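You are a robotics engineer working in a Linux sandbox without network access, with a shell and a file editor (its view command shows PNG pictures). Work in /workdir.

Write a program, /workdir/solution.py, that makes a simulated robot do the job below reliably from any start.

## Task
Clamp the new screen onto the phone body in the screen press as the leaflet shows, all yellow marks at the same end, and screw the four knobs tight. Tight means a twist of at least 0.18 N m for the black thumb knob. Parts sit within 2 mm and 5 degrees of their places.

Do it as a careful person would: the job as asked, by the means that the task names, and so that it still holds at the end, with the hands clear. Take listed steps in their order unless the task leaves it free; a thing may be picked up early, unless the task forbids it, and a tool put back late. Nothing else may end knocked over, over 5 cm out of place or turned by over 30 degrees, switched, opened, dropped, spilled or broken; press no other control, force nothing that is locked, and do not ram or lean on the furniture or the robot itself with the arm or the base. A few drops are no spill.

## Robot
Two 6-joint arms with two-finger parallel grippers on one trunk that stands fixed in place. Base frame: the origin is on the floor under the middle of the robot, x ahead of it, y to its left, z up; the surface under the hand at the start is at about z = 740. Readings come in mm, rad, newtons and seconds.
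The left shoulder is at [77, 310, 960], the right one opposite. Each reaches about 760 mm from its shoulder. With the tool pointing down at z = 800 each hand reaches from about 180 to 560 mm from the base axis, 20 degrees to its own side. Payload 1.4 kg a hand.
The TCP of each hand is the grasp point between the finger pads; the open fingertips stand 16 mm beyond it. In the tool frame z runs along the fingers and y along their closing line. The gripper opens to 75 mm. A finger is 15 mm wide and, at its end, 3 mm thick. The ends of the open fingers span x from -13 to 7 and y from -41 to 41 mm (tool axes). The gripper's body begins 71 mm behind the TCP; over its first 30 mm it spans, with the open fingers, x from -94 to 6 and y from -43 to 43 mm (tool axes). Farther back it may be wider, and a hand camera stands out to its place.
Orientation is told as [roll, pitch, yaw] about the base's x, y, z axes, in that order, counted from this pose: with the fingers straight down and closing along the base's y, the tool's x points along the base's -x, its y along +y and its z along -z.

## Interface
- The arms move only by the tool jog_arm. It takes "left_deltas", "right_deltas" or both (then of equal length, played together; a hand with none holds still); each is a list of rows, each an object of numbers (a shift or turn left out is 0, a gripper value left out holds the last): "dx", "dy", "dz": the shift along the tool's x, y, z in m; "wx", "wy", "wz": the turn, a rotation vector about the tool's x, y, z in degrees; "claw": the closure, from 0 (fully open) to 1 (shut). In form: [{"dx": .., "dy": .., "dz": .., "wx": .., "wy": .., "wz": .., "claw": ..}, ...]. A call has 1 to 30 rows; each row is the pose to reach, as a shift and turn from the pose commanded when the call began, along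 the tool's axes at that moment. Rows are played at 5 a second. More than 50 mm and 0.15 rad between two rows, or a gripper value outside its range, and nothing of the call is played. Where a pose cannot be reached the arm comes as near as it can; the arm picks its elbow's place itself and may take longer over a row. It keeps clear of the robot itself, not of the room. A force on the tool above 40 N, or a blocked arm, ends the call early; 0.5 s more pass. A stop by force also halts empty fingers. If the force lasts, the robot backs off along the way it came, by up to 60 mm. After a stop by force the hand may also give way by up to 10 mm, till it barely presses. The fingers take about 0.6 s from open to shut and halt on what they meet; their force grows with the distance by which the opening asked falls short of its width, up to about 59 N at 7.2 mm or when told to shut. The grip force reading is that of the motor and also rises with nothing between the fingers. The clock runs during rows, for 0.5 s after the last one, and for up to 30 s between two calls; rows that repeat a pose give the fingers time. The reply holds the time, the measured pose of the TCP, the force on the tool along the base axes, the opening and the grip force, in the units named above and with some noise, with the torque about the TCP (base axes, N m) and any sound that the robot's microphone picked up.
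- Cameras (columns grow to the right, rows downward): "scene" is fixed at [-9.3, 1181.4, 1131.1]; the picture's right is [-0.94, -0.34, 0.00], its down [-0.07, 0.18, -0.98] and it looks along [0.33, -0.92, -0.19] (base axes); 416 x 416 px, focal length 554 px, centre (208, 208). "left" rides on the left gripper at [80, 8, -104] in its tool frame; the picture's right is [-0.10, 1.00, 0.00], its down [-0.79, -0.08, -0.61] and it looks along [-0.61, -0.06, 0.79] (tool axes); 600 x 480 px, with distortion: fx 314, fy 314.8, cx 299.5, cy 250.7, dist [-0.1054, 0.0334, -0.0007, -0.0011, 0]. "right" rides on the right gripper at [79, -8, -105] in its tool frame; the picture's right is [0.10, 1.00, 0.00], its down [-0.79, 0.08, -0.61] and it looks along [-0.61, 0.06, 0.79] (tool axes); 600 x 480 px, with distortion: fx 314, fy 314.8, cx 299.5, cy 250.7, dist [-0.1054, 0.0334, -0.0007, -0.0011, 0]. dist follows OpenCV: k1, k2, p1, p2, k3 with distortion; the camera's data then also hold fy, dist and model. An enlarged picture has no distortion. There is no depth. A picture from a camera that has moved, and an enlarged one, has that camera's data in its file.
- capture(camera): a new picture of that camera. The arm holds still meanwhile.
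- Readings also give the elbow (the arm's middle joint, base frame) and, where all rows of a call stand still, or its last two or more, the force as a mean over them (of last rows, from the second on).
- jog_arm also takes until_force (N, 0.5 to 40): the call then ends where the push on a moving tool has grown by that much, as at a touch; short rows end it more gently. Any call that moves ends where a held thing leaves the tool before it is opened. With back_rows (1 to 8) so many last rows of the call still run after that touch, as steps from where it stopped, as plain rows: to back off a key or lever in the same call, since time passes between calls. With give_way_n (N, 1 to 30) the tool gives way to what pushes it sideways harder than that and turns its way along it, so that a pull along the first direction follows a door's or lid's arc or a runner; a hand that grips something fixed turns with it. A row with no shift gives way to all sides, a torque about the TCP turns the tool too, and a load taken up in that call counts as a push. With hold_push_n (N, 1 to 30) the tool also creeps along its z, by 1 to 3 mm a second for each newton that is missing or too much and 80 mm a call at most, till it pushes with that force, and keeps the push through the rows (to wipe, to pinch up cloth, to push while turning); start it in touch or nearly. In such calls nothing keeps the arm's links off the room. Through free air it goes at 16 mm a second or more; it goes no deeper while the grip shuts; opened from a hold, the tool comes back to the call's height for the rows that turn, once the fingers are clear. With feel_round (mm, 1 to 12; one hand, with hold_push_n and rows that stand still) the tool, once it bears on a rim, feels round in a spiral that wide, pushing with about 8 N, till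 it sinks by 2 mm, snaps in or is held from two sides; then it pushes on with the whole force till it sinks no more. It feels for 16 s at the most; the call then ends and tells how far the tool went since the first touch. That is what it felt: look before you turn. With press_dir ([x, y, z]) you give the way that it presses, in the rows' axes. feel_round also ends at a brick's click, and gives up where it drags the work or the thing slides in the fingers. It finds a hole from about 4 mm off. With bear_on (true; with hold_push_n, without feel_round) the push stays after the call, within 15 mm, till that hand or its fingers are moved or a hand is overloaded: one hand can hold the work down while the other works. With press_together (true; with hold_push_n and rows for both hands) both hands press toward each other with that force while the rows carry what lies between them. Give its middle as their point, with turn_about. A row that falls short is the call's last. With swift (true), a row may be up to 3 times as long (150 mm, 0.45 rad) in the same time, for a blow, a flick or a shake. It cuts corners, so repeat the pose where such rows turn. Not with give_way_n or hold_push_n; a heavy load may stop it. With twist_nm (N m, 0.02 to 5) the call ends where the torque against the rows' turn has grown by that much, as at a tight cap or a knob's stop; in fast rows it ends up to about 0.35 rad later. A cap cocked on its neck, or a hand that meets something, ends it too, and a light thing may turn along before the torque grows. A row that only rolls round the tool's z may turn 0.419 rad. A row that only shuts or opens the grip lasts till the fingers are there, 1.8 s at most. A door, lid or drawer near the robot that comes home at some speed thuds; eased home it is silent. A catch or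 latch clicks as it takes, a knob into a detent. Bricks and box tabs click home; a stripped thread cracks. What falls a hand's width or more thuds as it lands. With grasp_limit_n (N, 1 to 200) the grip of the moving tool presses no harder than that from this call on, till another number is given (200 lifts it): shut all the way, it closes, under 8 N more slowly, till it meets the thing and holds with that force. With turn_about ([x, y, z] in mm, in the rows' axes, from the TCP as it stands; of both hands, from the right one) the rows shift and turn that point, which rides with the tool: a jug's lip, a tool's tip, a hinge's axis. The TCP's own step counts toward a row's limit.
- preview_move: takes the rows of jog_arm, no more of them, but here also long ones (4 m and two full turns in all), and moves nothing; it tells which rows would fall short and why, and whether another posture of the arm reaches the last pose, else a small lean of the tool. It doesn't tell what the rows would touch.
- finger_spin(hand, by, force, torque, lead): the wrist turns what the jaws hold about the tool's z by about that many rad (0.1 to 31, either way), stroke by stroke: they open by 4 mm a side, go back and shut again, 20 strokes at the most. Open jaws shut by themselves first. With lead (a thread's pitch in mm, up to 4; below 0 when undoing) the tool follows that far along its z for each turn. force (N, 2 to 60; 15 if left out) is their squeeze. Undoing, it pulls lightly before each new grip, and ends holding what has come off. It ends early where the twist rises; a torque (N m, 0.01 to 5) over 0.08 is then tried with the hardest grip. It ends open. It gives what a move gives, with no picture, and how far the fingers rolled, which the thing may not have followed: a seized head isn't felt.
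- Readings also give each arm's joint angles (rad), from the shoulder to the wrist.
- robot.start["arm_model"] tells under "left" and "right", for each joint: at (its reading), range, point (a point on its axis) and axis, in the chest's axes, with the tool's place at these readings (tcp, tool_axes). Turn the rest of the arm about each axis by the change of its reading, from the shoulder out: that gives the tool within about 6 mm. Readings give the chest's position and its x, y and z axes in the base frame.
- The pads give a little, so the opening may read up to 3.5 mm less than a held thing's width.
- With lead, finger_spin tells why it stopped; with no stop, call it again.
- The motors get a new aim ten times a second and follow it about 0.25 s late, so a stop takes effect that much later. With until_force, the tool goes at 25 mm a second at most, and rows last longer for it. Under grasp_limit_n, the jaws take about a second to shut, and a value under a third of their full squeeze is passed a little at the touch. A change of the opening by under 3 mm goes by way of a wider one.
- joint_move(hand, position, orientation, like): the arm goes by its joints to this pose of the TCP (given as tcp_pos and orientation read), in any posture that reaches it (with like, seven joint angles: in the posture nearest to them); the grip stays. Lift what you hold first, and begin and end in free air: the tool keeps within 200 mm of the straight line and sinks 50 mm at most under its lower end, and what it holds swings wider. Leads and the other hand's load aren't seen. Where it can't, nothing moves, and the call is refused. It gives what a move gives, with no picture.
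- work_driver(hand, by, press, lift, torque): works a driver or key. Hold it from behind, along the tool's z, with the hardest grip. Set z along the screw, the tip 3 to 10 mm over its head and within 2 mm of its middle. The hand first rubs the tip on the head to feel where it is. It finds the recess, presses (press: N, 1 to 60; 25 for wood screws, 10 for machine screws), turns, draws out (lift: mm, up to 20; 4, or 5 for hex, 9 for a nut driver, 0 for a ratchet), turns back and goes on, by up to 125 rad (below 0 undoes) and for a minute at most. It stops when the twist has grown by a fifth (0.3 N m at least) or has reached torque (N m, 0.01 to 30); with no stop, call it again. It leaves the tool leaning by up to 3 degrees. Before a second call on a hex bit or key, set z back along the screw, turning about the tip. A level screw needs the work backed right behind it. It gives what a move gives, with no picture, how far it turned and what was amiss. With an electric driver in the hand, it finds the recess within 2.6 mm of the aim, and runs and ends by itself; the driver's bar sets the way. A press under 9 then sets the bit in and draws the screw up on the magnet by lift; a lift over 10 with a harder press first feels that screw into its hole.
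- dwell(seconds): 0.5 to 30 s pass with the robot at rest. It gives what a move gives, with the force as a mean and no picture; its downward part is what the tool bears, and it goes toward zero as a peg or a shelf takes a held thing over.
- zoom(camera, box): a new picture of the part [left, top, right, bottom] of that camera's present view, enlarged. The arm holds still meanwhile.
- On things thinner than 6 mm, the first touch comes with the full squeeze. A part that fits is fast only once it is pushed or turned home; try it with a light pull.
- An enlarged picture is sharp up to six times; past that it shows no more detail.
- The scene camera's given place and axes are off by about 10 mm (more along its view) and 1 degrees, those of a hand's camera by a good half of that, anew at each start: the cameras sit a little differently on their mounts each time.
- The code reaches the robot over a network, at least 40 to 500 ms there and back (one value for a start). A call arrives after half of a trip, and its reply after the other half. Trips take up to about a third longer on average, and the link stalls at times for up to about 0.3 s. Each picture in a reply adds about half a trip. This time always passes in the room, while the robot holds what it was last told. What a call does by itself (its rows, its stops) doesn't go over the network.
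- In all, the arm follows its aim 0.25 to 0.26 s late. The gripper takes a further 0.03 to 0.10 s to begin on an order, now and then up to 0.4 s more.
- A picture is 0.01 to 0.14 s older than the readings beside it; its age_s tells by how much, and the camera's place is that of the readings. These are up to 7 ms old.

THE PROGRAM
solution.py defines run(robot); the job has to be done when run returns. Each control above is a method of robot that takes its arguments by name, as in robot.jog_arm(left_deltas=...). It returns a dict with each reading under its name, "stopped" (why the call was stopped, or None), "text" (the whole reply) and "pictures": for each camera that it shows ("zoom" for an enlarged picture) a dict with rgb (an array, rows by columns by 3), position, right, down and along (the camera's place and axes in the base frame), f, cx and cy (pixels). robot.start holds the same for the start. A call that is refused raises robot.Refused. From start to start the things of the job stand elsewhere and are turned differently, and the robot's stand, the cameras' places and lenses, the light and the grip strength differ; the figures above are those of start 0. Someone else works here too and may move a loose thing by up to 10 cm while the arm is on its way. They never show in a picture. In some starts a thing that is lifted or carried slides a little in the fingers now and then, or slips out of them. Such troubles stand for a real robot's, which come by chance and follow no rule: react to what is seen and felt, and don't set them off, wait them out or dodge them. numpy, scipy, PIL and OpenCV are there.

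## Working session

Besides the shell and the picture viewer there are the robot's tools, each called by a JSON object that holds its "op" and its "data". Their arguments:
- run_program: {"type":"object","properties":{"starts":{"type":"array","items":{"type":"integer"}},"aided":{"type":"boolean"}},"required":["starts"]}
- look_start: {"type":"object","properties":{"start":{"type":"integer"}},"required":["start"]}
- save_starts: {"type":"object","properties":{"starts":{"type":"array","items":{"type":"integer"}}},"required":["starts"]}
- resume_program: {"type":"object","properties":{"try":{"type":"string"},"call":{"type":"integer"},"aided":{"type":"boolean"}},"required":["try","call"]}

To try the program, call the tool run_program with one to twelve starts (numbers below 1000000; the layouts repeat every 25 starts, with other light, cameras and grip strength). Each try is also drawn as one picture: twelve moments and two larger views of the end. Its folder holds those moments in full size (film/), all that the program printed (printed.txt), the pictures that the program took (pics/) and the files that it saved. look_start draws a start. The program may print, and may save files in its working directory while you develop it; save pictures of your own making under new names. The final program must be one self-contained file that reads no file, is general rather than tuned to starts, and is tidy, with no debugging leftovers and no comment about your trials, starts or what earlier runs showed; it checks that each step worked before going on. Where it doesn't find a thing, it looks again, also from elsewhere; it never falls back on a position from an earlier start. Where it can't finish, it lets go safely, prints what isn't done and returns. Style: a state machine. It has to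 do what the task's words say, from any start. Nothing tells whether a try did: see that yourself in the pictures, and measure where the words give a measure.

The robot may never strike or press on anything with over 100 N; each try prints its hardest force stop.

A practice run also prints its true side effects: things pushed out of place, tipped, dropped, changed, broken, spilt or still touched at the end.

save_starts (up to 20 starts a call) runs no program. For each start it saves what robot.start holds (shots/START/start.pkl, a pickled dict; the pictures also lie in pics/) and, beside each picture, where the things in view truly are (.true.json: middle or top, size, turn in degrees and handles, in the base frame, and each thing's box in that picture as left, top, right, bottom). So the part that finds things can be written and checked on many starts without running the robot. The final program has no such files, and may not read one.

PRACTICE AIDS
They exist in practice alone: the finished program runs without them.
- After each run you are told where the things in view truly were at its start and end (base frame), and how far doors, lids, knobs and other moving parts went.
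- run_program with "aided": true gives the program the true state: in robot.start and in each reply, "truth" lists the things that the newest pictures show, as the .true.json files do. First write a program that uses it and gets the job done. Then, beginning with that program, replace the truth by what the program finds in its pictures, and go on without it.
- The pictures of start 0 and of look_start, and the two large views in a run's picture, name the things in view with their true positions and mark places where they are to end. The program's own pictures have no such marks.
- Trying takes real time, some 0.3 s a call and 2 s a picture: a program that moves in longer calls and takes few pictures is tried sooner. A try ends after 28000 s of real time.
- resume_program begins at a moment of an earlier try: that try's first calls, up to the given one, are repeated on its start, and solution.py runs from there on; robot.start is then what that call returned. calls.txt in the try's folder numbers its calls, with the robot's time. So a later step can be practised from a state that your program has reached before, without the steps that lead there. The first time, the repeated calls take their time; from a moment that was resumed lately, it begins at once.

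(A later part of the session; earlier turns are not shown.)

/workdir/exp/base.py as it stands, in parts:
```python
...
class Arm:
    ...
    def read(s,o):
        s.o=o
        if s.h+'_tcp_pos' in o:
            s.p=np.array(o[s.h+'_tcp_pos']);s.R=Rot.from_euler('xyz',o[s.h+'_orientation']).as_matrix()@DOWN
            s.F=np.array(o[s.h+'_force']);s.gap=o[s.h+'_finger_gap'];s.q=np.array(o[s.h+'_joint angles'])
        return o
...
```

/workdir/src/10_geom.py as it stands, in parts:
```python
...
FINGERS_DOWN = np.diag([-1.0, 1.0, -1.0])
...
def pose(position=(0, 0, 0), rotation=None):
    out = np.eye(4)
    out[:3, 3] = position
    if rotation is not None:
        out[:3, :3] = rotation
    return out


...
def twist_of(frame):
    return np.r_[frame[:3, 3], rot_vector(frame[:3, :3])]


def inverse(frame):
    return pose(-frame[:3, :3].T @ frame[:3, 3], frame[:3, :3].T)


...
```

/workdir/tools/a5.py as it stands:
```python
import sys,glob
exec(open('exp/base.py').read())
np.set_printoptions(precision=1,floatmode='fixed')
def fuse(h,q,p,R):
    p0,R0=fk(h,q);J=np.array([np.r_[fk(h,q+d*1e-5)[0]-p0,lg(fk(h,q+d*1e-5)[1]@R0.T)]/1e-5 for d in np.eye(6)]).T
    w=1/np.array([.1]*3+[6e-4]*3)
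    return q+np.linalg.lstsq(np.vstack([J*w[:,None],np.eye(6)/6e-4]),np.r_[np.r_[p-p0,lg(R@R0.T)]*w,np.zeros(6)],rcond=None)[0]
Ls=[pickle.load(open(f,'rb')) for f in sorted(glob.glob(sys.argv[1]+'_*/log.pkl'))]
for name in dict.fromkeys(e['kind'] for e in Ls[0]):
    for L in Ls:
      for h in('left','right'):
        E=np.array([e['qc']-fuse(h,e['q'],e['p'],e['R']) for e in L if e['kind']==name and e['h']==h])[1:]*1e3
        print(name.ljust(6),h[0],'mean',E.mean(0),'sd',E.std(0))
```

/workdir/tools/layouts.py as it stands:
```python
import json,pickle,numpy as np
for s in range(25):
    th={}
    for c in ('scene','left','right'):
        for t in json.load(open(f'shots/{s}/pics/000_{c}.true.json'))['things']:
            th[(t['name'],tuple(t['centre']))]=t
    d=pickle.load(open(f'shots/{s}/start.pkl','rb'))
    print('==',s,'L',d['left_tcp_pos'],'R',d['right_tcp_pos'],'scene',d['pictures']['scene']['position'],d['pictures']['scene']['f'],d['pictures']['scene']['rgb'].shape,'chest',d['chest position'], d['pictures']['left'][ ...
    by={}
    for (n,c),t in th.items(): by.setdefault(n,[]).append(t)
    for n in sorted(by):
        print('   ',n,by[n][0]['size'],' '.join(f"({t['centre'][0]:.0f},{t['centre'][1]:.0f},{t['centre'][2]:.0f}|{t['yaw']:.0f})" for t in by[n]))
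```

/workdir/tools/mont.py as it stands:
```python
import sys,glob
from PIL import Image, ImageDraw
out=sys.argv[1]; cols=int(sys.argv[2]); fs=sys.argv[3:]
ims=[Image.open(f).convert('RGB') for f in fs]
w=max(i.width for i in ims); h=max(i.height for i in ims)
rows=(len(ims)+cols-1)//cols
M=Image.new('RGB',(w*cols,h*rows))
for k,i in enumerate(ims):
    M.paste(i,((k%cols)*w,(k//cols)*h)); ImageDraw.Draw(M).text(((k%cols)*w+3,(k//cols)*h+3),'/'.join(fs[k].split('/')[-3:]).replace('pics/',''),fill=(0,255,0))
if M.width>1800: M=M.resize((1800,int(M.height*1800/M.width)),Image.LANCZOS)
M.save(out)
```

```bash
cd /workdir && sed -i "s/for e in Ls\[0\]):/for e in Ls[0] if e['kind']!='move'):/" tools/a5.py && python3 tools/a5.py runs/009
```

```text
w30    l mean [  0.0   0.6  -6.5 -13.9  -9.7  -1.7] sd [0.6 0.2 3.0 3.2 1.9 0.2]
w30    r mean [ -0.3   0.2   3.2 -12.2 -11.8   0.6] sd [0.4 0.1 0.3 1.6 1.0 0.5]
w30    l mean [  1.6  -0.3  -2.3 -11.1 -10.3  -0.0] sd [0.5 0.3 0.6 2.0 1.5 0.3]
w30    r mean [  0.5   2.1  -1.2 -14.2 -13.5  -0.0] sd [0.4 0.5 0.9 2.2 2.1 0.2]
w-30   l mean [-0.4  0.5 -5.1 12.9 11.5 -1.7] sd [0.7 0.2 0.2 3.2 2.0 0.1]
w-30   r mean [-0.8  0.3 -1.7 13.5  9.5  0.9] sd [0.7 0.3 1.8 3.4 1.5 0.7]
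w-30   l mean [ 0.7 -0.1 -2.1 14.3 12.4 -0.4] sd [0.5 0.3 0.6 3.1 1.2 0.3]
w-30   r mean [-1.8  1.8 -0.9 12.1 12.9  0.0] sd [0.8 0.3 0.8 2.9 2.0 0.5]
w50    l mean [ -0.2   0.9  -6.5 -16.5 -10.4  -1.7] sd [0.4 0.2 1.1 4.5 1.7 0.3]
w50    r mean [ -0.0   0.6  -3.1 -16.2 -15.7   1.2] sd [0.4 0.4 0.7 3.6 1.5 0.5]
w50    l mean [  0.5   0.3  -3.8 -12.6 -10.2  -0.2] sd [0.6 0.3 0.8 4.4 2.2 0.3]
w50    r mean [  0.4   1.6  -1.2 -16.4 -14.7   0.1] sd [0.8 0.5 0.9 3.3 2.4 0.3]
w-50   l mean [-0.5  0.7 -5.6 17.6 15.5 -1.6] sd [0.5 0.2 0.3 4.6 1.4 0.3]
w-50   r mean [-0.7  0.5 -1.7 14.5 13.2  0.2] sd [0.5 0.3 0.3 4.0 1.2 0.3]
w-50   l mean [ 0.0  0.2 -8.7 21.1 15.1 -1.2] sd [0.7 0.4 2.0 5.2 2.0 0.5]
w-50   r mean [-1.4  1.5 -1.1 18.5 14.3  0.0] sd [0.7 0.7 1.2 5.0 1.6 0.2]
w80    l mean [  0.2   0.8  -3.8 -14.2 -13.3  -1.5] sd [0.7 0.3 1.0 4.1 1.9 0.5]
w80    r mean [ -0.6   0.6  -1.6 -16.3 -14.8   0.6] sd [0.6 0.2 0.5 4.0 1.7 0.6]
w80    l mean [  1.2   0.5   2.3 -16.2 -13.5  -0.4] sd [1.2 0.4 5.7 5.3 2.7 0.5]
w80    r mean [ -1.8   1.1   1.2 -21.4 -13.6  -0.3] sd [0.8 0.7 2.1 5.7 2.7 0.4]
wd     l mean [ 0.1  0.8 -4.5 -5.6 -2.4 -1.0] sd [0.5 0.2 0.6 3.0 1.6 0.5]
wd     r mean [-0.4  0.8 -2.2 -0.9 -5.0  0.6] sd [0.5 0.3 1.0 2.0 1.7 0.6]
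wd     l mean [ 0.1  0.8 -8.7 -1.5 -3.5 -0.4] sd [0.6 0.5 2.2 2.7 1.9 0.4]
wd     r mean [-0.3  1.0  2.2 -4.7 -4.8  0.0] sd [0.7 0.3 1.7 2.6 1.4 0.2]
wd2    l mean [ 0.0  0.9 -4.1 -0.1  0.3 -0.4] sd [0.5 0.3 0.5 3.1 1.2 0.3]
wd2    r mean [-0.7  0.6 -1.6  1.3  0.9  0.3] sd [0.6 0.2 0.3 1.8 0.9 0.3]
wd2    l mean [ -0.4   1.7 -10.0   2.1   0.7  -0.5] sd [0.9 0.2 1.1 3.0 0.9 0.3]
wd2    r mean [-0.8  0.8  0.3  0.8  1.3  0.1] sd [0.4 0.5 0.9 3.2 1.4 0.2]
wk     l mean [ 0.8  1.0 -4.1 -0.3 -3.9 -0.5] sd [0.9 0.1 0.4 2.9 1.6 0.4]
wk     r mean [ 0.3  0.6 -1.2 -3.4 -4.5  0.3] sd [0.9 0.3 0.7 2.7 1.8 0.3]
wk     l mean [-0.4  2.1 -9.4  1.2 -3.7 -0.9] sd [0.5 0.3 2.1 1.9 1.1 0.7]
wk     r mean [-0.2  0.6  0.7 -6.0 -3.7 -0.2] sd [0.7 0.6 1.2 2.7 1.0 0.3]
r120   l mean [  0.4 -28.1   2.6 -11.7  -9.7 -10.5] sd [1.6 3.6 9.9 3.9 2.2 1.5]
r120   r mean [ -1.2 -33.5  16.9 -17.9 -12.6 -11.0] sd [1.8 2.1 5.7 3.5 1.8 2.1]
r120   l mean [ -1.4 -22.3   0.8 -10.6 -10.8  -9.8] sd [ 2.2  6.4 15.5  8.2  2.1  2.3]
r120   r mean [ -2.2 -31.2  14.4 -15.4 -12.3 -13.1] sd [1.5 1.7 7.4 3.8 2.2 1.9]
r-120  l mean [  1.3  25.5 -20.4  21.5  12.8  11.6] sd [1.6 3.1 6.6 2.4 1.8 2.0]
r-120  r mean [  0.5  24.5 -18.2  20.2  12.4  10.3] sd [1.5 1.8 7.3 4.7 2.1 1.6]
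r-120  l mean [  0.1  21.0 -15.6  19.1  12.2   9.3] sd [ 2.1  5.7 13.8  7.3  1.9  3.5]
r-120  r mean [  0.9  21.5 -18.5  16.6  12.6  10.1] sd [ 1.8  3.6 11.3  5.2  2.0  3.0]
j2     l mean [  0.5  27.4 -12.9   8.0   9.5   5.1] sd [0.6 6.6 4.5 0.6 0.6 0.3]
j2     r mean [ -0.3  25.8 -17.7  10.8   7.8   6.6] sd [0.5 2.1 2.2 1.2 0.5 0.2]
j2     l mean [ -1.5  30.3 -23.5  14.5   9.0   1.8] sd [0.9 7.7 9.1 4.8 1.2 0.5]
j2     r mean [-0.6 31.4 -6.7  5.3  7.6  5.5] sd [1.2 5.9 4.1 0.6 1.9 0.2]
j3     l mean [ 0.9 14.1  4.2  4.0  8.2  4.6] sd [ 0.6  0.5 11.1  0.5  0.7  0.2]
j3     r mean [-0.1 14.9  6.4  3.8  6.9  6.5] sd [0.6 1.9 5.2 1.3 0.3 0.3]
j3     l mean [-0.9 18.1 -2.8  8.4  8.0  1.6] sd [1.1 2.3 6.5 1.5 0.5 0.2]
j3     r mean [-0.4 19.2 13.5  2.6  4.8  5.5] sd [0.8 2.0 9.1 1.8 0.6 0.2]
dith   l mean [-0.3 -5.0 -4.1  0.1 -2.5 -3.4] sd [1.4 2.9 2.8 1.8 1.4 1.3]
dith   r mean [ -0.6 -10.1   1.8  -1.1  -1.7  -5.2] sd [1.2 2.6 2.1 1.0 2.3 1.7]
dith   l mean [-1.4 -2.8 -9.7  2.9 -2.6 -3.9] sd [0.9 2.4 6.0 3.2 1.9 1.2]
dith   r mean [-0.7 -9.4  5.2 -4.3 -1.9 -4.4] sd [1.0 2.5 2.1 1.8 1.9 1.8]
```

```bash
cd /workdir && python3 tools/mont.py /tmp/m.png 3 start0/pics/000_scene.png start0/pics/000_left.png start0/pics/000_right.png; cat shots/12/pics/*scene*.true.json | python3 -c "
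import json,sys
d=json.load(sys.stdin)
print(json.dumps(d)[:3500])"; ls runs/007_start24/pics | head -60
```

```text
{"time_s": 0.0, "things": [{"name": "red silicone pad", "centre": [600.0, 230.0, 757.0], "size": [59.0, 124.0, 5.0], "yaw": -90.0, "tilt": 0, "foot_top_z": [755.0, 760.0], "box": [80, 245, 131, 283]}, {"name": "purple phone body", "centre": [600.0, 328.0, 758.0], "size": [59.0, 124.0, 7.0], "yaw": -90.0, "tilt": 0, "foot_top_z": [755.0, 762.0], "box": [60, 279, 113, 319]}, {"name": "new black screen", "centre": [600.0, -30.0, 756.0], "size": [59.0, 124.0, 3.0], "yaw": -90.0, "tilt": 0, "foot_top_z": [755.0, 758.0], "box": [127, 166, 174, 198]}, {"name": "padded press plate", "centre": [600.0, -128.0, 760.0], "size": [59.0, 124.0, 10.0], "yaw": -90.0, "tilt": 0, "foot_top_z": [755.0, 765.0], "box": [143, 137, 189, 169]}, {"name": "blue clamp bar", "centre": [495.0, 339.0, 753.0], "size": [116.0, 20.0, 10.0], "yaw": -95.0, "tilt": 0, "foot_top_z": [748.0, 758.0], "box": [105, 298, 137, 344]}, {"name": "blue clamp bar", "centre": [410.0, 288.0, 753.0], "size": [116.0, 20.0, 10.0], "yaw": 117.0, "tilt": 0, "foot_top_z": [748.0, 758.0], "box": [156, 292, 165, 340]}, {"name": "white nylon collar", "centre": [429.0, -34.0, 752.0], "size": [16.0, 16.0, 8.0], "yaw": 131.0, "tilt": 0, "foot_top_z": [748.0, 756.0]}, {"name": "white nylon collar", "centre": [412.0, 47.0, 752.0], "size": [16.0, 16.0, 8.0], "yaw": 0.0, "tilt": 0, "foot_top_z": [748.0, 756.0], "box": [197, 228, 203, 235]}, {"name": "white nylon collar", "centre": [549.0, -213.0, 752.0], "size": [16.0, 16.0, 8.0], "yaw": -5.0, "tilt": 0, "foot_top_z": [748.0, 756.0]}, {"name": "white nylon collar", "centre": [337.0, -202.0, 744.0], "size": [16.0, 16.0, 8.0], "yaw": -85.0, "tilt": 0, "foot_top_z": [740.0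, 748.0]}, {"name": "black thumb knob", "centre": [356.0, -7.0, 747.0], "size": [26.0, 26.0, 15.0], "yaw": -65.0, "tilt": 0, "foot_top_z": [740.0, 755.0], "box": [222, 218, 231, 227]}, {"name": "black thumb knob", "centre": [304.0, -14.0, 747.0], "size": [26.0, 26.0, 15.0], "yaw": -87.0, "tilt": 0, "foot_top_z": [740.0, 755.0], "box": [240, 223, 250, 233]}, {"name": "black thumb knob", "centre": [326.0, -87.0, 747.0], "size": [26.0, 26.0, 15.0], "yaw": -174.0, "tilt": 0, "foot_top_z": [740.0, 755.0], "box": [243, 197, 252, 206]}, {"name": "black thumb knob", "centre": [385.0, -137.0, 752.0], "size": [26.0, 26.0, 15.0], "yaw": -113.0, "tilt": 83, "foot_top_z": [734.0, 770.0], "box": [232, 174, 240, 184]}, {"name": "screen press base", "centre": [538.0, 100.0, 779.0], "size": [124.0, 176.0, 62.0], "yaw": -90.0, "tilt": 0, "foot_top_z": [748.0, 810.0], "box": [110, 199, 188, 264]}, {"name": "beige work board", "centre": [538.0, 100.0, 747.0], "size": [640.0, 270.0, 15.0], "yaw": -90.0, "tilt": 0, "foot_top_z": [740.0, 755.0], "box": [45, 122, 237, 367]}]}
000_left.json
000_left.png
000_right.json
000_right.png
000_scene.json
000_scene.png
003_zoom.json
003_zoom.png
005_zoom.json
005_zoom.png
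008_zoom.json
008_zoom.png
010_zoom.json
010_zoom.png
012_zoom.json
012_zoom.png
014_zoom.json
014_zoom.png
017_left.json
017_left.png
018_zoom.json
018_zoom.png
020_left.json
020_left.png
021_zoom.json
021_zoom.png
023_left.json
023_left.png
024_zoom.json
024_zoom.png
027_left.json
027_left.png
028_zoom.json
028_zoom.png
030_left.json
030_left.png
031_zoom.json
031_zoom.png
034_left.json
034_left.png
035_zoom.json
035_zoom.png
037_left.json
037_left.png
038_zoom.json
038_zoom.png
041_left.json
041_left.png
042_zoom.json
042_zoom.png
045_left.json
045_left.png
046_zoom.json
046_zoom.png
047_zoom.json
047_zoom.png
050_right.json
050_right.png
053_right.json
053_right.png
```

View /tmp/m.png

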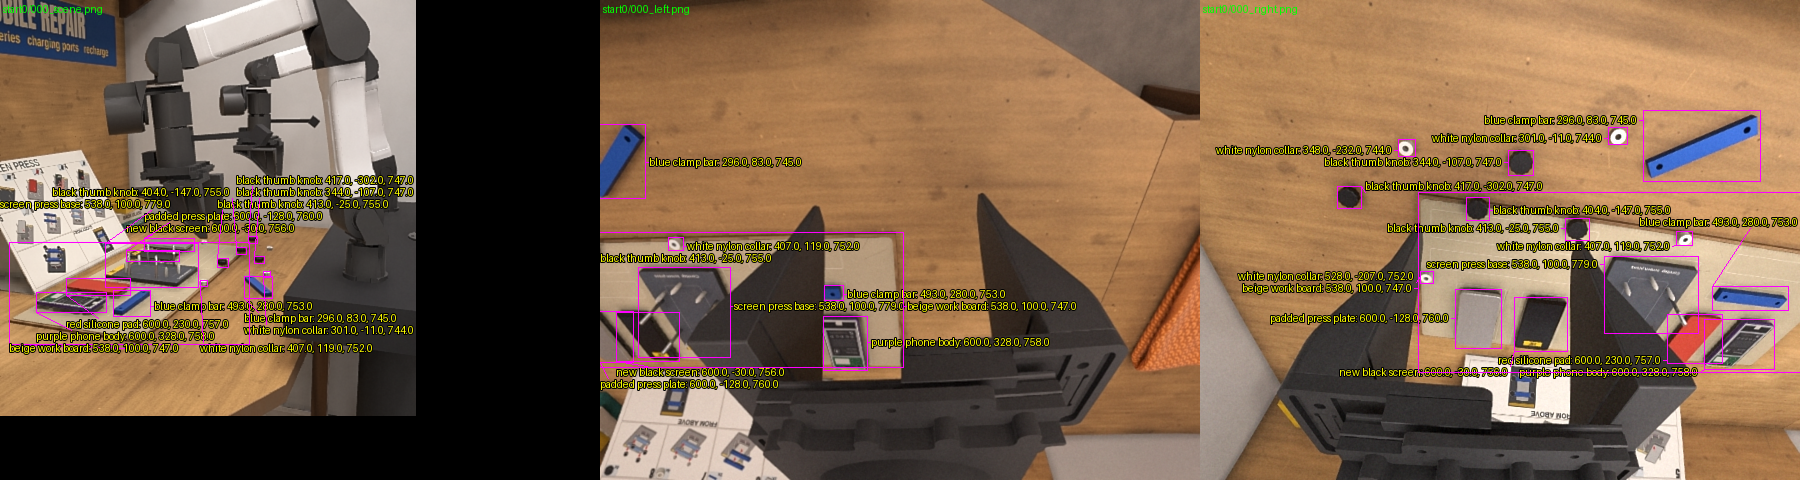

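```bash
cd /workdir
cat exp/e3.py; python3 - <<'E'
import pickle
for s in (13,24):
  L=pickle.load(open(f'/workdir/runs/007_start{s}/log.pkl','rb'))
  print(s,[(i,e['tag'],e['cam'][0],'z' if e['box'] else '') for i,e in enumerate(L) if e['kind']=='pic'])
E
python3 tools/layouts.py | head -80
```

```text
def zoomat(a,P,r,tag=''):
    p=LOG[[i for i,e in enumerate(LOG) if e['kind']=='pic' and e['cam']==a.h and not e['box']][-1]]['pic']
    d=np.array(P,float)-p['position'];z=d@p['along']
    c=np.array([p['cx']+p['f']*(d@p['right'])/z,p['cy']+p['f']*(d@p['down'])/z]);h=p['f']*r/z
    box=[int(max(0,c[0]-h*1.25)),int(max(0,c[1]-h)),int(min(600,c[0]+h*1.25)),int(min(480,c[1]+h))]
    a.pic(tag,box=box)
def run(robot):
    L=Arm(robot,'left');R=Arm(robot,'right')
    T=robot.start['truth'];T=T['things'] if isinstance(T,dict) else T
    B=np.array([538,100,758.])
    R.go([380,-300,930],tool(0,0),hold=1)
    for a in (L,R):
        for c in (0.5,1,0):
            a.go(a.cp,claw=c,hold=1);a.pic('claw',box=[150,140,450,380])
    for p,y,t in [((490,100,900),0,5),((500,100,860),0,8),((538,100,900),0,22),((538,100,850),0,20),((520,60,860),-45,22),((510,130,860),40,15),((480,100,880),-90,0),((570,60,850),-25,30)]:
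        L.go(p,tool(y,t),hold=3);L.pic('base');L.pic('base',box=[100,0,500,320])
    L.go((503,148,835),tool(0,10),hold=3);L.pic('base');zoomat(L,(503,148,800),25,'stud');L.scene(B,70)
    L.go([380,330,930],tool(0,0),hold=1)
    for p,y,t in [((450,0,900),40,20),((480,20,860),40,25),((500,-40,880),70,30),((480,20,900),0,25)]:
        R.go(p,tool(y,t),hold=3);R.pic('base')
    for n in ('collar','knob'):
        c=[t for t in T if n in t['name'] and t['centre'][1]<0 and t['centre'][0]<450]
        c.sort(key=lambda t:-t['tilt'])
        for t in c[:2]:
            P=np.array(t['centre'])
            R.go(P+[0,0,45],tool(0,10),hold=3);R.pic(n);zoomat(R,P,30,n)
            if t['tilt']>20:
                R.go(P+[0,0,45],tool(-80,10),hold=3);R.pic(n);zoomat(R,P,30,n)
                R.go(P+[0,0,45],tool(130,10),hold=3);R.pic(n);zoomat(R,P,30,n)
            R.go(P+[0,0,100],tool(0,10))
    save()
13 [(2, 'claw', 'l', 'z'), (4, 'claw', 'l', 'z'), (6, 'claw', 'l', 'z'), (8, 'claw', 'r', 'z'), (10, 'claw', 'r', 'z'), (12, 'claw', 'r', 'z'), (14, 'base', 'l', ''), (15, 'base', 'l', 'z'), (17, 'base', 'l', ''), (18, 'base', 'l', 'z'), (20, 'base', 'l', ''), (21, 'base', 'l', 'z'), (23, 'base', 'l', ''), (24, 'base', 'l', 'z'), (26, 'base', 'l', ''), (27, 'base', 'l', 'z'), (29, 'base', 'l', ''), (30, 'base', 'l', 'z'), (32, 'base', 'l', ''), (33, 'base', 'l', 'z'), (35, 'base', 'l', ''), (36, 'base', 'l', 'z'), (38, 'base', 'l', ''), (39, 'stud', 'l', 'z'), (40, '', 's', 'z'), (43, 'base', 'r', ''), (45, 'base', 'r', ''), (47, 'base', 'r', ''), (49, 'base', 'r', ''), (51, 'collar', 'r', ''), (52, 'collar', 'r', 'z'), (54, 'collar', 'r', ''), (55, 'collar', 'r', 'z'), (57, 'collar', 'r', ''), (58, 'collar', 'r', 'z'), (61, 'collar', 'r', ''), (62, 'collar', 'r', 'z'), (65, 'knob',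 'r', ''), (66, 'knob', 'r', 'z'), (69, 'knob', 'r', ''), (70, 'knob', 'r', 'z')]
24 [(2, 'claw', 'l', 'z'), (4, 'claw', 'l', 'z'), (6, 'claw', 'l', 'z'), (8, 'claw', 'r', 'z'), (10, 'claw', 'r', 'z'), (12, 'claw', 'r', 'z'), (14, 'base', 'l', ''), (15, 'base', 'l', 'z'), (17, 'base', 'l', ''), (18, 'base', 'l', 'z'), (20, 'base', 'l', ''), (21, 'base', 'l', 'z'), (23, 'base', 'l', ''), (24, 'base', 'l', 'z'), (26, 'base', 'l', ''), (27, 'base', 'l', 'z'), (29, 'base', 'l', ''), (30, 'base', 'l', 'z'), (32, 'base', 'l', ''), (33, 'base', 'l', 'z'), (35, 'base', 'l', ''), (36, 'base', 'l', 'z'), (38, 'base', 'l', ''), (39, 'stud', 'l', 'z'), (40, '', 's', 'z'), (43, 'base', 'r', ''), (45, 'base', 'r', ''), (47, 'base', 'r', ''), (49, 'base', 'r', ''), (51, 'collar', 'r', ''), (52, 'collar', 'r', 'z'), (55, 'collar', 'r', ''), (56, 'collar', 'r', 'z'), (59, 'knob', 'r', ''), (60, 'knob', 'r', 'z'), (62, 'knob', 'r', ''), (63, 'knob', 'r', 'z'), (65, 'knob', 'r', ''), (66, 'knob', 'r', 'z'), (69, 'knob', 'r', ''), (70, 'knob', 'r', 'z')]
== 0 L [269.4, 450.2, 961.4] R [306.4, -126.8, 966.3] scene [  -9.3 1181.4 1131.1] 553.6 (416, 416, 3) chest [0.0, -0.2, 960.0] 314.0 (480, 600, 3)
    beige work board [640.0, 270.0, 15.0] (538,100,747|-90)
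    black thumb knob [26.0, 26.0, 15.0] (413,-25,755|-57) (344,-107,747|2) (404,-147,755|-119) (417,-302,747|-112)
    blue clamp bar [116.0, 20.0, 10.0] (493,280,753|-90) (296,83,745|-54)
    new black screen [59.0, 124.0, 3.0] (600,-30,756|-90)
    padded press plate [59.0, 124.0, 10.0] (600,-128,760|-90)
    purple phone body [59.0, 124.0, 7.0] (600,328,758|-90)
    red silicone pad [59.0, 124.0, 5.0] (600,230,757|-90)
    screen press base [124.0, 176.0, 62.0] (538,100,779|-90)
    white nylon collar [16.0, 16.0, 8.0] (301,-11,744|-95) (407,119,752|-56) (348,-232,744|-14) (528,-207,752|16)
== 1 L [340.4, 199.3, 965.5] R [255.3, -91.1, 1019.6] scene [ 234.4  720.5 1446.8] 490.9 (416, 416, 3) chest [0.0, 0.0, 960.0] 314.0 (480, 600, 3)
    beige work board [640.0, 270.0, 15.0] (538,100,747|-90)
    black thumb knob [26.0, 26.0, 15.0] (373,67,747|101) (360,18,747|-62) (332,-72,747|150) (355,-169,747|66)
    blue clamp bar [116.0, 20.0, 10.0] (253,208,745|-142) (435,340,753|95)
    new black screen [59.0, 124.0, 3.0] (600,-30,756|-90)
    padded press plate [59.0, 124.0, 10.0] (600,-128,760|-90)
    purple phone body [59.0, 124.0, 7.0] (600,328,758|-90)
    red silicone pad [59.0, 124.0, 5.0] (600,230,757|-90)
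    screen press base [124.0, 176.0, 62.0] (538,100,779|-90)
    white nylon collar [16.0, 16.0, 8.0] (502,226,752|-162) (499,-122,752|-143) (654,-243,744|-30) (543,-193,752|169)
== 2 L [280.9, 431.1, 963.3] R [291.6, -163.0, 1026.7] scene [ 136.2  280.3 2115.7] 490.0 (416, 416, 3) chest [0.0, -0.1, 960.0] 314.0 (480, 600, 3)
    black thumb knob [26.0, 26.0, 15.0] (440,-12,755|-90) (460,-61,755|176) (389,-127,752|109) (337,-169,747|-115)
    blue clamp bar [116.0, 20.0, 10.0] (340,-49,745|52) (457,247,753|-76)
    new black screen [59.0, 124.0, 3.0] (600,-30,756|-90)
    padded press plate [59.0, 124.0, 10.0] (600,-128,760|-90)
    purple phone body [59.0, 124.0, 7.0] (600,328,758|-90)
    red silicone pad [59.0, 124.0, 5.0] (600,230,757|-90)
    screen press base [124.0, 176.0, 62.0] (538,100,779|-90)
    white nylon collar [16.0, 16.0, 8.0] (341,-239,744|-95) (346,95,744|124) (657,28,752|30) (462,-240,744|74)
== 3 L [259.5, 463.3, 963.7] R [312.3, -111.3, 966.7] scene [ 334.4  741.3 1469.2] 448.4 (416, 416, 3) chest [-0.1, -0.1, 960.0] 314.0 (480, 600, 3)
    beige work board [640.0, 270.0, 15.0] (538,100,747|-90)
    black thumb knob [26.0, 26.0, 15.0] (459,-19,755|100) (336,-9,747|-132) (394,-80,749|-89) (429,-254,747|-75)
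    blue clamp bar [116.0, 20.0, 10.0] (576,393,753|5) (419,358,753|94)
    new black screen [59.0, 124.0, 3.0] (600,-30,756|-90)
    padded press plate [59.0, 124.0, 10.0] (600,-128,760|-90)
    purple phone body [59.0, 124.0, 7.0] (600,328,758|-90)
    red silicone pad [59.0, 124.0, 5.0] (600,230,757|-90)
    screen press base [124.0, 176.0, 62.0] (538,100,779|-90)
    white nylon collar [16.0, 16.0, 8.0] (418,139,752|1) (408,66,752|-13) (671,147,752|87) (543,-218,752|42)
== 4 L [278.5, 433.0, 962.2] R [274.6, -189.4, 1014.3] scene [ 263.4   42.  1797. ] 360.5 (416, 416, 3) chest [-0.2, -0.1, 959.9] 314.0 (480, 600, 3)
    black thumb knob [26.0, 26.0, 15.0] (414,36,755|76) (485,-64,755|-62) (424,-113,755|104) (456,-168,755|-40)
    blue clamp bar [116.0, 20.0, 10.0] (315,65,745|-59) (299,342,745|46)
    new black screen [59.0, 124.0, 3.0] (600,-30,756|-90)
    padded press plate [59.0, 124.0, 10.0] (600,-128,760|-90)
    purple phone body [59.0, 124.0, 7.0] (600,328,758|-90)
    red silicone pad [59.0, 124.0, 5.0] (600,230,757|-90)
    white nylon collar [16.0, 16.0, 8.0] (323,-232,744|-82) (525,-286,744|117) (340,-107,744|-38) (494,-238,744|84)
== 5 L [348.6, 185.7, 966.3] R [267.5, -59.4, 966.2] scene [ 111.1  688.8 1471.6] 435.7 (416, 416, 3) chest [0.2, 0.1, 960.0] 314.0 (480, 600, 3)
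    beige work board [640.0, 270.0, 15.0] (538,150,747|-90)
    black thumb knob [26.0, 26.0, 15.0] (416,118,755|45) (503,45,755|87) (435,-48,755|-62) (440,-133,755|-90)
    blue clamp bar [116.0, 20.0, 10.0] (356,-1,745|-103) (462,369,753|100)
    new black screen [59.0, 124.0, 3.0] (600,20,756|-90)
    padded press plate [59.0, 124.0, 10.0] (600,-78,760|-90)
    purple phone body [59.0, 124.0, 7.0] (600,378,758|-90)
    red silicone pad [59.0, 124.0, 5.0] (600,280,757|-90)
    screen press base [124.0, 176.0, 62.0] (538,150,779|-90)
    white nylon collar [16.0, 16.0, 8.0] (335,332,744|-39) (352,-202,744|86) (464,61,752|143) (414,-181,747|-177)
== 6 L [311.5, 115.0, 966.3] R [288.0, -166.7, 1027.4] scene [ 314.7  816.2 1343.8] 445.8 (416, 416, 3) chest [-0.1, -0.0, 960.1] 314.0 (480, 600, 3)
    beige work board [640.0, 270.0, 15.0] (538,100,747|-90)
    black thumb knob [26.0, 26.0, 15.0] (440,-12,755|-90) (488,-99,755|59) (440,-126,755|-90) (526,-284,747|58)
    blue clamp bar [116.0, 20.0, 10.0] (329,297,745|-157) (466,390,753|-63)
    new black screen [59.0, 124.0, 3.0] (600,-30,756|-90)
    padded press plate [59.0, 124.0, 10.0] (600,-128,760|-90)
    purple phone body [59.0, 124.0, 7.0] (600,328,758|-90)
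    red silicone pad [59.0, 124.0, 5.0] (600,230,757|-90)
    screen press base [124.0, 176.0, 62.0] (538,100,779|-90)
    white nylon collar [16.0, 16.0, 8.0] (407,-211,752|112) (527,-232,744|-176) (356,107,744|-120) (389,-140,744|24)
== 7 L [341.1, 197.7, 965.9] R [268.1, -456.4, 964.1] scene [ -38.3  926.5 1602.4] 571.5 (416, 416, 3) chest [0.1, 0.1, 960.0] 314.0 (480, 600, 3)
    beige work board [640.0, 270.0, 15.0] (538,100,747|-90)
    black thumb knob [26.0, 26.0, 15.0] (440,-12,755|-90) (395,-82,751|-35) (456,-131,755|139) (435,-239,747|132)
    blue clamp bar [116.0, 20.0, 10.0] (370,192,750|-139) (334,61,745|-113)
    new black screen [59.0, 124.0, 3.0] (600,-30,756|-90)
    padded press plate [59.0, 124.0, 10.0] (600,-128,760|-90)
    purple phone body [59.0, 124.0, 7.0] (600,328,758|-90)
    red silicone pad [59.0, 124.0, 5.0] (600,230,757|-90)
    screen press base [124.0, 176.0, 62.0] (538,100,779|-90)
    white nylon collar [16.0, 16.0, 8.0] (389,279,744|-25) (320,-218,744|76) (578,-198,752|34) (489,-262,744|-166)
== 8 L [310.4, 246.8, 965.0] R [267.3, -61.6, 1011.8] scene [ -54.3 1049.1 1537.9] 559.7 (416, 416, 3) chest [0.0, 0.1, 960.2] 314.0 (480, 600, 3)
    beige work board [640.0, 270.0, 15.0] (538,150,747|-90)
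    black thumb knob [26.0, 26.0, 15.0] (501,58,755|-98) (296,15,747|-132) (332,-58,747|55) (524,-145,755|-79)Traceback (most recent call last):
  File "/workdir/tools/layouts.py", line 12, in <module>
    print('   ',n,by[n][0]['size'],' '.join(f"({t['centre'][0]:.0f},{t['centre'][1]:.0f},{t['centre'][2]:.0f}|{t['yaw']:.0f})" for t in by[n]))
    ~~~~~^^^^^^^^^^^^^^^^^^^^^^^^^^^^^^^^^^^^^^^^^^^^^^^^^^^^^^^^^^^^^^^^^^^^^^^^^^^^^^^^^^^^^^^^^^^^^^^^^^^^^^^^^^^^^^^^^^^^^^^^^^^^^^^^^^^^^^
BrokenPipeError: [Errno 32] Broken pipe
```

```bash
cd /workdir && python3 - <<'E'
import pickle,numpy as np,cv2
L={s:pickle.load(open(f'/workdir/runs/007_start{s}/log.pkl','rb')) for s in (13,24,1)}
ims=[cv2.resize(L[s][i]['pic']['rgb'],(600,480)) for s,i in [(13,2),(13,4),(24,23),(13,55),(13,62),(13,66),(24,60),(24,63),(24,39)]]
cv2.imwrite('/tmp/m.png',np.vstack([np.hstack(ims[i:i+3]) for i in (0,3,6)])[...,::-1])
E
```

```text
(no output)
```

View /tmp/m.png

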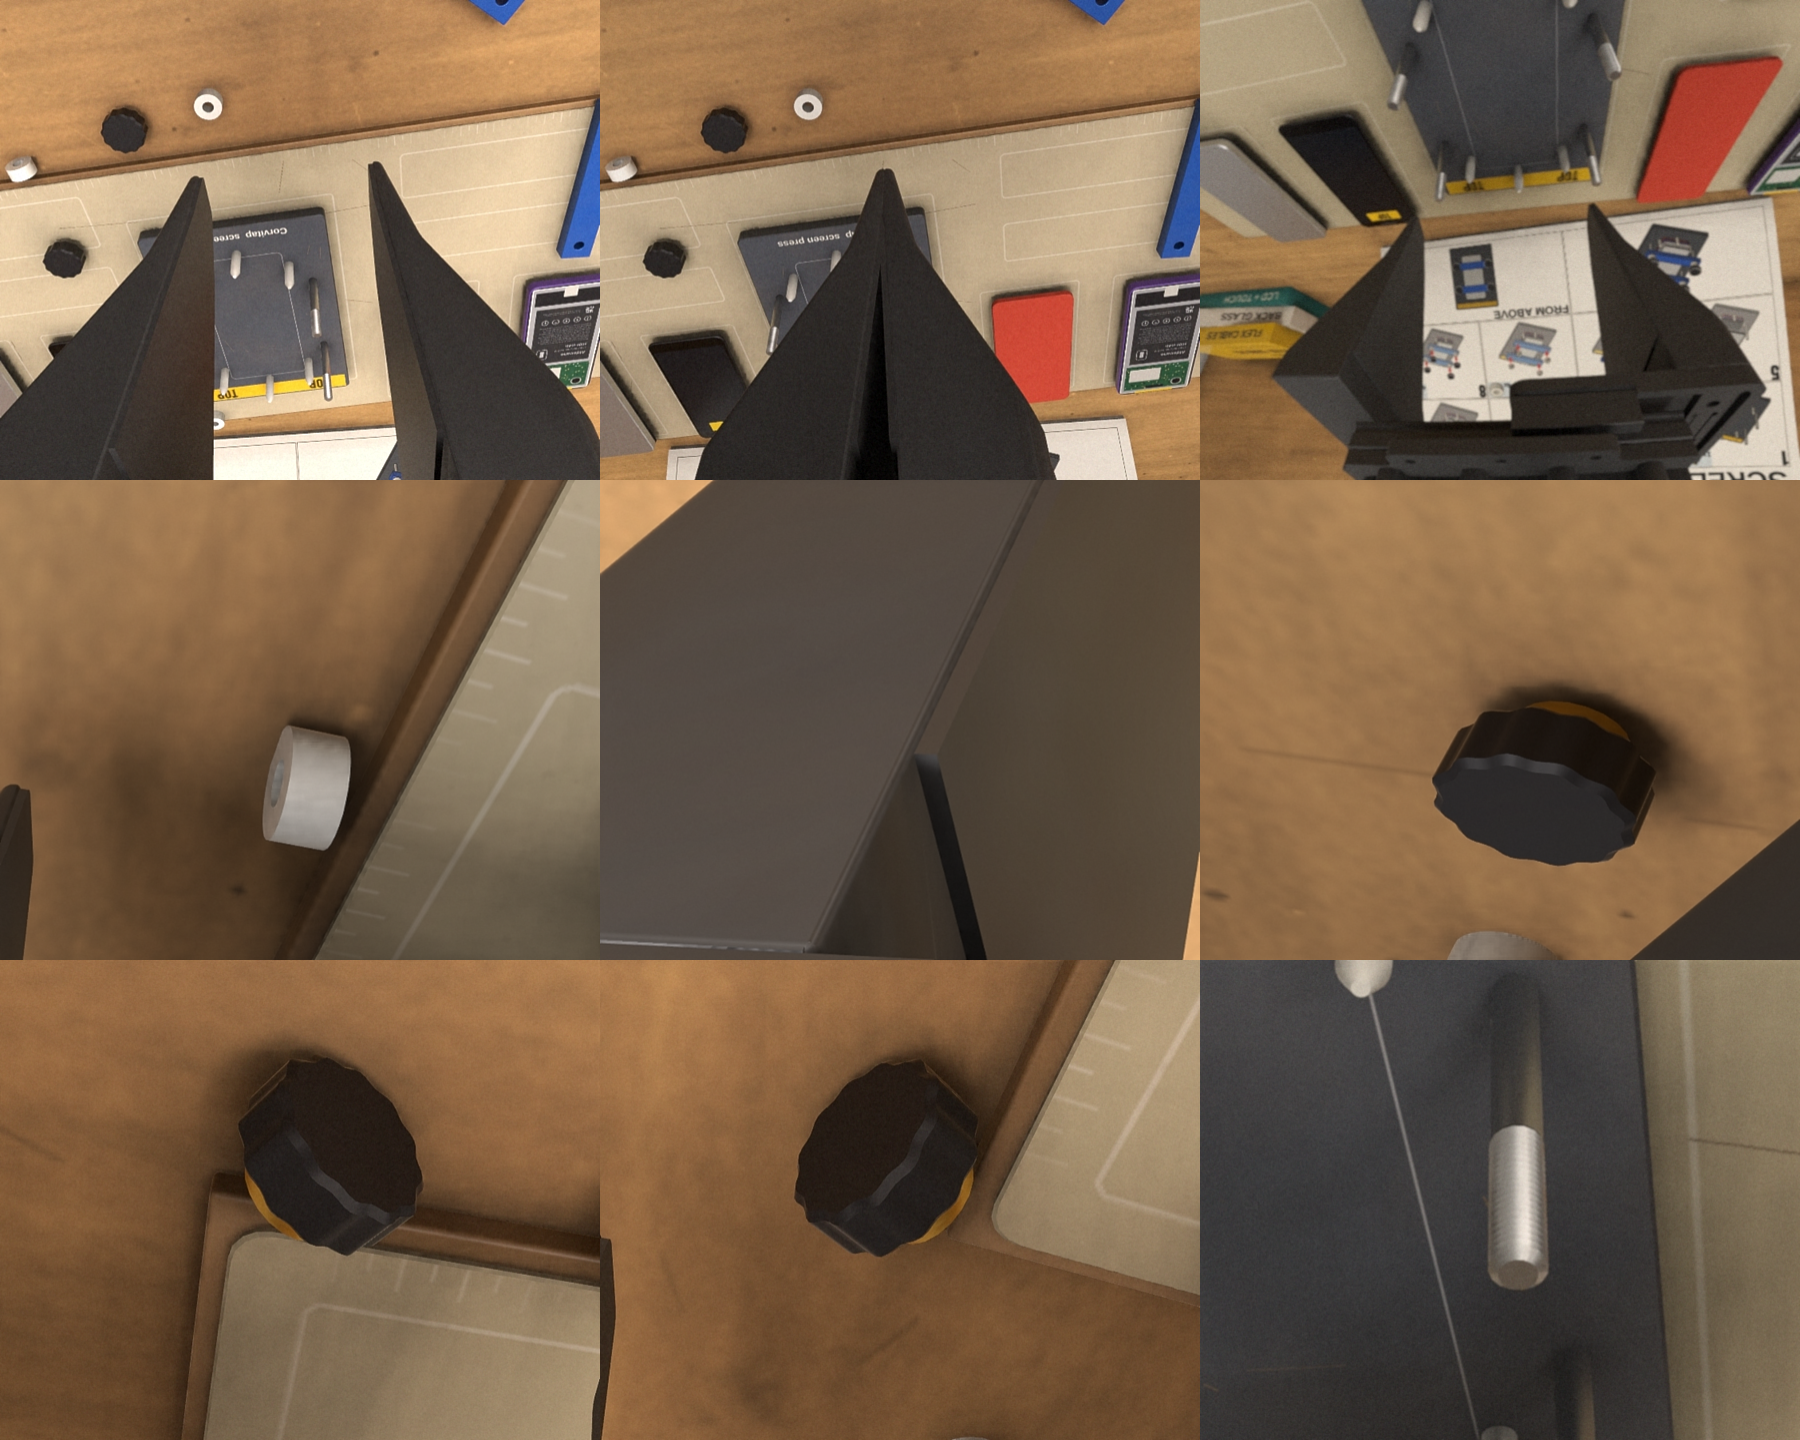

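```bash
cd /workdir && df -h . | tail -1; du -sh runs; cat runs/007_start24/pics/018_zoom.json; echo; cat runs/007_start24/pics/017_left.json; echo; head -30 runs/007_start24/calls.txt | cut -c1-150; python3 - <<'E'
import pickle,numpy as np,cv2
from scipy.spatial.transform import Rotation
exec(open('src/10_geom.py').read())
np.set_printoptions(precision=4,suppress=True,linewidth=170)
for s in (0,1,2,3):
    o=pickle.load(open(f'shots/{s}/start.pkl','rb'))
    for h in('left','right'):
        p=o['pictures'][h];T=pose(o[h+'_tcp_pos'],Rotation.from_euler('xyz',o[h+'_orientation']).as_matrix()@FINGERS_DOWN)
        C=pose(p['position'],np.array([p['right'],p['down'],p['along']]).T)
        print(s,h,twist_of(inverse(T)@C),p['f'],p['fy'],p['cx'],p['cy'],p['dist'])
print({k:v for k,v in p.items() if k!='rgb'})
print({k:v for k,v in o.items() if k not in('pictures','text')})
E
```

```text
/dev/vda        252G  2.0G   80G   3% /
452M	runs
{"position": [402.2, 104.8, 1000.3], "right": [0.0929, 0.9957, -0.0075], "down": [0.7226, -0.0622, 0.6885], "along": [0.685, -0.0693, -0.7252], "f": 434.4, "cx": 298.0, "cy": 376.7, "age_s": 0.026}
{"position": [402.2, 104.8, 1000.3], "right": [0.0928, 0.9957, -0.0075], "down": [0.7226, -0.0621, 0.6885], "along": [0.685, -0.0693, -0.7252], "f": 314.0, "cx": 299.5, "cy": 250.7, "fy": 314.8, "dist": [-0.1054, 0.0334, -0.0007, -0.0011, 0], "model": "radial", "age_s": 0.036}
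1 1.6 s jog_arm
2 2.8 s jog_arm
3 2.8 s zoom
4 4.0 s jog_arm
5 4.1 s zoom
6 5.5 s jog_arm
7 5.5 s zoom
8 6.9 s jog_arm
9 7.0 s zoom
10 8.2 s jog_arm
11 8.2 s zoom
12 9.7 s jog_arm
13 9.7 s zoom
14 12.3 s jog_arm
15 12.4 s capture
16 12.5 s zoom
17 14.1 s jog_arm
18 14.1 s capture
19 14.2 s zoom
20 15.8 s jog_arm
21 15.9 s capture
22 15.9 s zoom
23 17.6 s jog_arm
24 17.6 s capture
25 17.7 s zoom
26 20.3 s jog_arm
27 20.4 s capture
28 20.4 s zoom
29 24.0 s jog_arm
30 24.1 s capture
0 left [  80.5409    7.2604 -104.6694   -0.4981   -0.5479    1.6024] 314.0 314.8 299.5 250.7 [-0.1054  0.0334 -0.0007 -0.0011  0.    ]
0 right [  78.73     -8.3079 -103.6692   -0.5352   -0.4827    1.4153] 314.0 314.8 299.5 250.7 [-0.1054  0.0334 -0.0007 -0.0011  0.    ]
1 left [  78.9463    6.8976 -105.4245   -0.4972   -0.5474    1.6008] 314.0 314.8 299.5 250.7 [-0.1054  0.0334 -0.0007 -0.0011  0.    ]
1 right [  77.8928   -7.768  -103.4496   -0.5321   -0.4839    1.4143] 314.0 314.8 299.5 250.7 [-0.1054  0.0334 -0.0007 -0.0011  0.    ]
2 left [  78.455     7.6531 -105.4591   -0.4968   -0.547     1.5989] 314.0 314.8 299.5 250.7 [-0.1054  0.0334 -0.0007 -0.0011  0.    ]
2 right [  79.0402   -7.0489 -103.6178   -0.535    -0.4823    1.4143] 314.0 314.8 299.5 250.7 [-0.1054  0.0334 -0.0007 -0.0011  0.    ]
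3 left [  78.4212    7.3242 -105.1119   -0.4979   -0.5485    1.6029] 314.0 314.8 299.5 250.7 [-0.1054  0.0334 -0.0007 -0.0011  0.    ]
3 right [  78.4167   -7.0176 -103.5652   -0.5352   -0.4842    1.417 ] 314.0 314.8 299.5 250.7 [-0.1054  0.0334 -0.0007 -0.0011  0.    ]
{'position': array([ 234.3, -120.6, 1070.4]), 'right': array([-0.108 ,  0.994 ,  0.0145]), 'down': array([0.7874, 0.0766, 0.6117]), 'along': array([ 0.6069,  0.0774, -0.791 ]), 'f': 314.0, 'cx': 299.5, 'cy': 250.7, 'fy': 314.8, 'dist': array([-0.1054,  0.0334, -0.0007, -0.0011,  0.    ]), 'model': 'radial', 'age_s': 0.045}
{'stopped': None, 't': 0.0, 'left_tcp_pos': [259.5, 463.3, 963.7], 'left_orientation': [-0.003, 0.013, 0.007], 'left_force': [-0.4, 0.0, 0.2], 'left_torque': [-0.03, 0.02, 0.0], 'left_finger_gap': 75.0, 'left_grip_force': 0.0, 'left_joint angles': [-0.59, 0.094, 0.0, 1.794, 1.267, 1.574, -0.581], 'left_elbow': [96.9, 325.0, 1223.2], 'right_tcp_pos': [312.3, -111.3, 966.7], 'right_orientation': [0.013, 0.003, 0.012], 'right_force': [-0.1, -0.2, 0.4], 'right_torque': [0.03, 0.01, 0.01], 'right_finger_gap': 75.0, 'right_grip_force': 0.0, 'right_joint angles': [0.562, 0.302, 0.0, 1.531, 1.306, 1.559, 0.552], 'right_elbow': [143.2, -247.1, 1212.0], 'chest position': [-0.1, -0.1, 960.0], 'chest axes': [[1.0, 0.0, 0.0], [0.0, 1.0, 0.0], [0.0, 0.0, 1.0]], 'arm_model': {'left': {'at': [-0.58905, 0.0939, 0.0, 1.79333, 1.26693, 1.57411, -0.58207], 'range': [[-2.58309, 3.01942], [-1.53589, 2.05949], [0.0, 0.0], [0.03491, 3.05433], [-1.53589, 1.53589], [0.03491, 3.10669], [-2.05949, 2.05949]], 'point': [[60.0, 300.0, -40.9], [76.6, 311.1, 0.0], [76.6, 311.1, 0.0], [97.2, 324.8, 262.8], [306.3, 464.6, 243.6], [338.4, 486.0, 169.1], [305.1, 463.9, 134.3]], 'axis': [[0.0, 0.0, -1.0], [-0.5556, 0.8315,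 0.0], [0.0, 0.0, 0.0], [-0.5556, 0.8315, 0.0], [-0.5556, 0.8315, 0.0], [0.8314, 0.5555, -0.0126], [0.0124, 0.0042, 0.9999]], 'slides': [False, False, False, False, False, False, False], 'tcp': [259.5, 463.1, 3.9], 'tool_axes': [[-0.9999, -0.007, 0.0124], [-0.007, 1.0, -0.0041], [-0.0124, -0.0042, -0.9999]]}, 'right': {'at': [0.56287, 0.30142, 0.0, 1.53013, 1.30586, 1.55858, 0.55117], 'range': [[-2.58309, 3.01942], [-1.53589, 2.05949], [0.0, 0.0], [0.03491, 3.05433], [-1.53589, 1.53589], [0.03491, 3.10669], [-2.05949, 2.05949]], 'point': [[60.0, -300.0, -40.9], [76.9, -289.3, 0.0], [76.9, -289.3, 0.0], [143.2, -247.5, 252.1], [356.5, -112.9, 246.9], [390.1, -91.7, 173.1], [356.6, -112.3, 137.6]], 'axis': [[0.0, 0.0, 1.0], [-0.5336, 0.8457, 0.0], [0.0, 0.0, 0.0], [-0.5336, 0.8457, 0.0], [-0.5336, 0.8457, 0.0], [-0.8457, -0.5336, -0.0043], [-0.0029, 0.0127, -0.9999]], 'slides': [False, False, False, False, False, False, False], 'tcp': [312.3, -111.2, 6.8], 'tool_axes': [[-0.9999, -0.0117, 0.0027], [-0.0117, 0.9999, 0.0127], [-0.0029, 0.0127, -0.9999]]}}}
```

```bash
cd /workdir && cat tools/g5.py; cat tools/g4.py | head -50
```

```text
import sys;sys.path.insert(0,'tools')
from g2 import *
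for s in (12,13,24,1):
    L=pickle.load(open(f'/workdir/runs/007_start{s}/log.pkl','rb')) if s!=12 else []
    for e in [e for e in L if e['kind']=='pic' and e['tag']=='claw' and e['gap']>10]:
        v=View(e['pic']);im=cv2.GaussianBlur(v.rgb,(0,0),.8)[...,0]
        m=(im<(np.median(im[:100])+np.percentile(im,15))/2).astype('uint8')
        M=inverse(pose(e['p'],e['R']))@v.pose
        tips=[]
        for sg in(-1,1):
            u=v.project(apply(inverse(M),[7,sg*(e['gap']/2+1.5),16]));x0=int(u[0]-28);w=m[int(u[1]-70):int(u[1]+40),x0:x0+56]
            n,lab=cv2.connectedComponents(w);w=np.isin(lab,[k for k in set(lab[-1]) if k]);ys,xs=np.nonzero(w);y=ys.min()
            tips.append((x0+xs[ys<y+3].mean(),y-.5+int(u[1]-70)))
        r=np.c_[(np.array(tips)-v.c)/v.f,[1,1]]@M[:3,:3].T
        d=np.linalg.lstsq(np.c_[-r[0],r[1]],[0,e['gap']+3,0],rcond=None)[0]
        print(s,e['h'],e['gap'],np.array(tips).ravel(),M[:3,3],M[:3,3]+(r[0]*d[0]+r[1]*d[1])/2)
import sys;sys.path.insert(0,'tools')
from g2 import *
F=pickle.load(open('/tmp/fits.pkl','rb'))
K=[k for k in G0 if k not in ('a','th','thy')]
def reduced(items,mode):
    H=0;b=0
    for f,e,T,(eye,q,n,ok) in items:
        ok=ok&(model(eye,G0)[:,2]>-5)
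        if mode!='geo': ok=ok&(model(eye,G0)[:,9]>0)
        def r(x):
            v=View(e['pic']);g=dict(G0)
            if mode=="geo": g.update({k:G0[k]+x[6+i] for i,k in enumerate(K)})
            else: v.f=v.f*(1+x[6]/100);v.f[1]*=1+x[7]/100;v.c=v.c+x[8:10];v.d=v.d+[x[10]/100,0,0,0,0]
            return ((v.project(apply(T@nudge(x[:6]*[1,1,1,.01,.01,.01]),model(eye,g)[ok,:3]))-q[ok])*n[ok]).sum(1)
        N=6+(len(K) if mode=='geo' else 5);r0=r(np.zeros(N));J=np.array([(r(np.eye(N)[i]*1e-3)-r0)/1e-3 for i in range(N)]).T
        w=1/(1+(r0/.6)**2);A=J.T@(J*w[:,None]);c=J.T@(w*r0);S=np.linalg.solve(A[:6,:6],A[:6,6:])
        H=H+A[6:,6:]-A[6:,:6]@S;b=b+c[6:]-S.T@c[:6]
    return -np.linalg.solve(H,b),.3*np.sqrt(np.diag(np.linalg.inv(H)))
for f in sorted({x[0] for x in F}):
    d,s=reduced([x for x in F if x[0]==f and x[1]['box']],'geo');print(f,' '.join(f'{k} {G0[k]+d[i]:.2f}' for i,k in enumerate(K)))
    for h,z in (('left',0),('left',1),('right',0)):
        print('  ',h,z,*reduced([x for x in F if x[0]==f and bool(x[1]['box'])==z and x[1]['h']==h],'int'))
    D=[twist_of(inverse(pose((0,0,130)))@a[2]@inverse(b[2])@pose((0,0,130)))*[1,1,1,57.3,57.3,57.3] for a,b in zip(F,F[1:]) if b[0]==f and b[1]['box']]
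    print('  full-zoom',np.mean(D,0),np.std(D,0))
```

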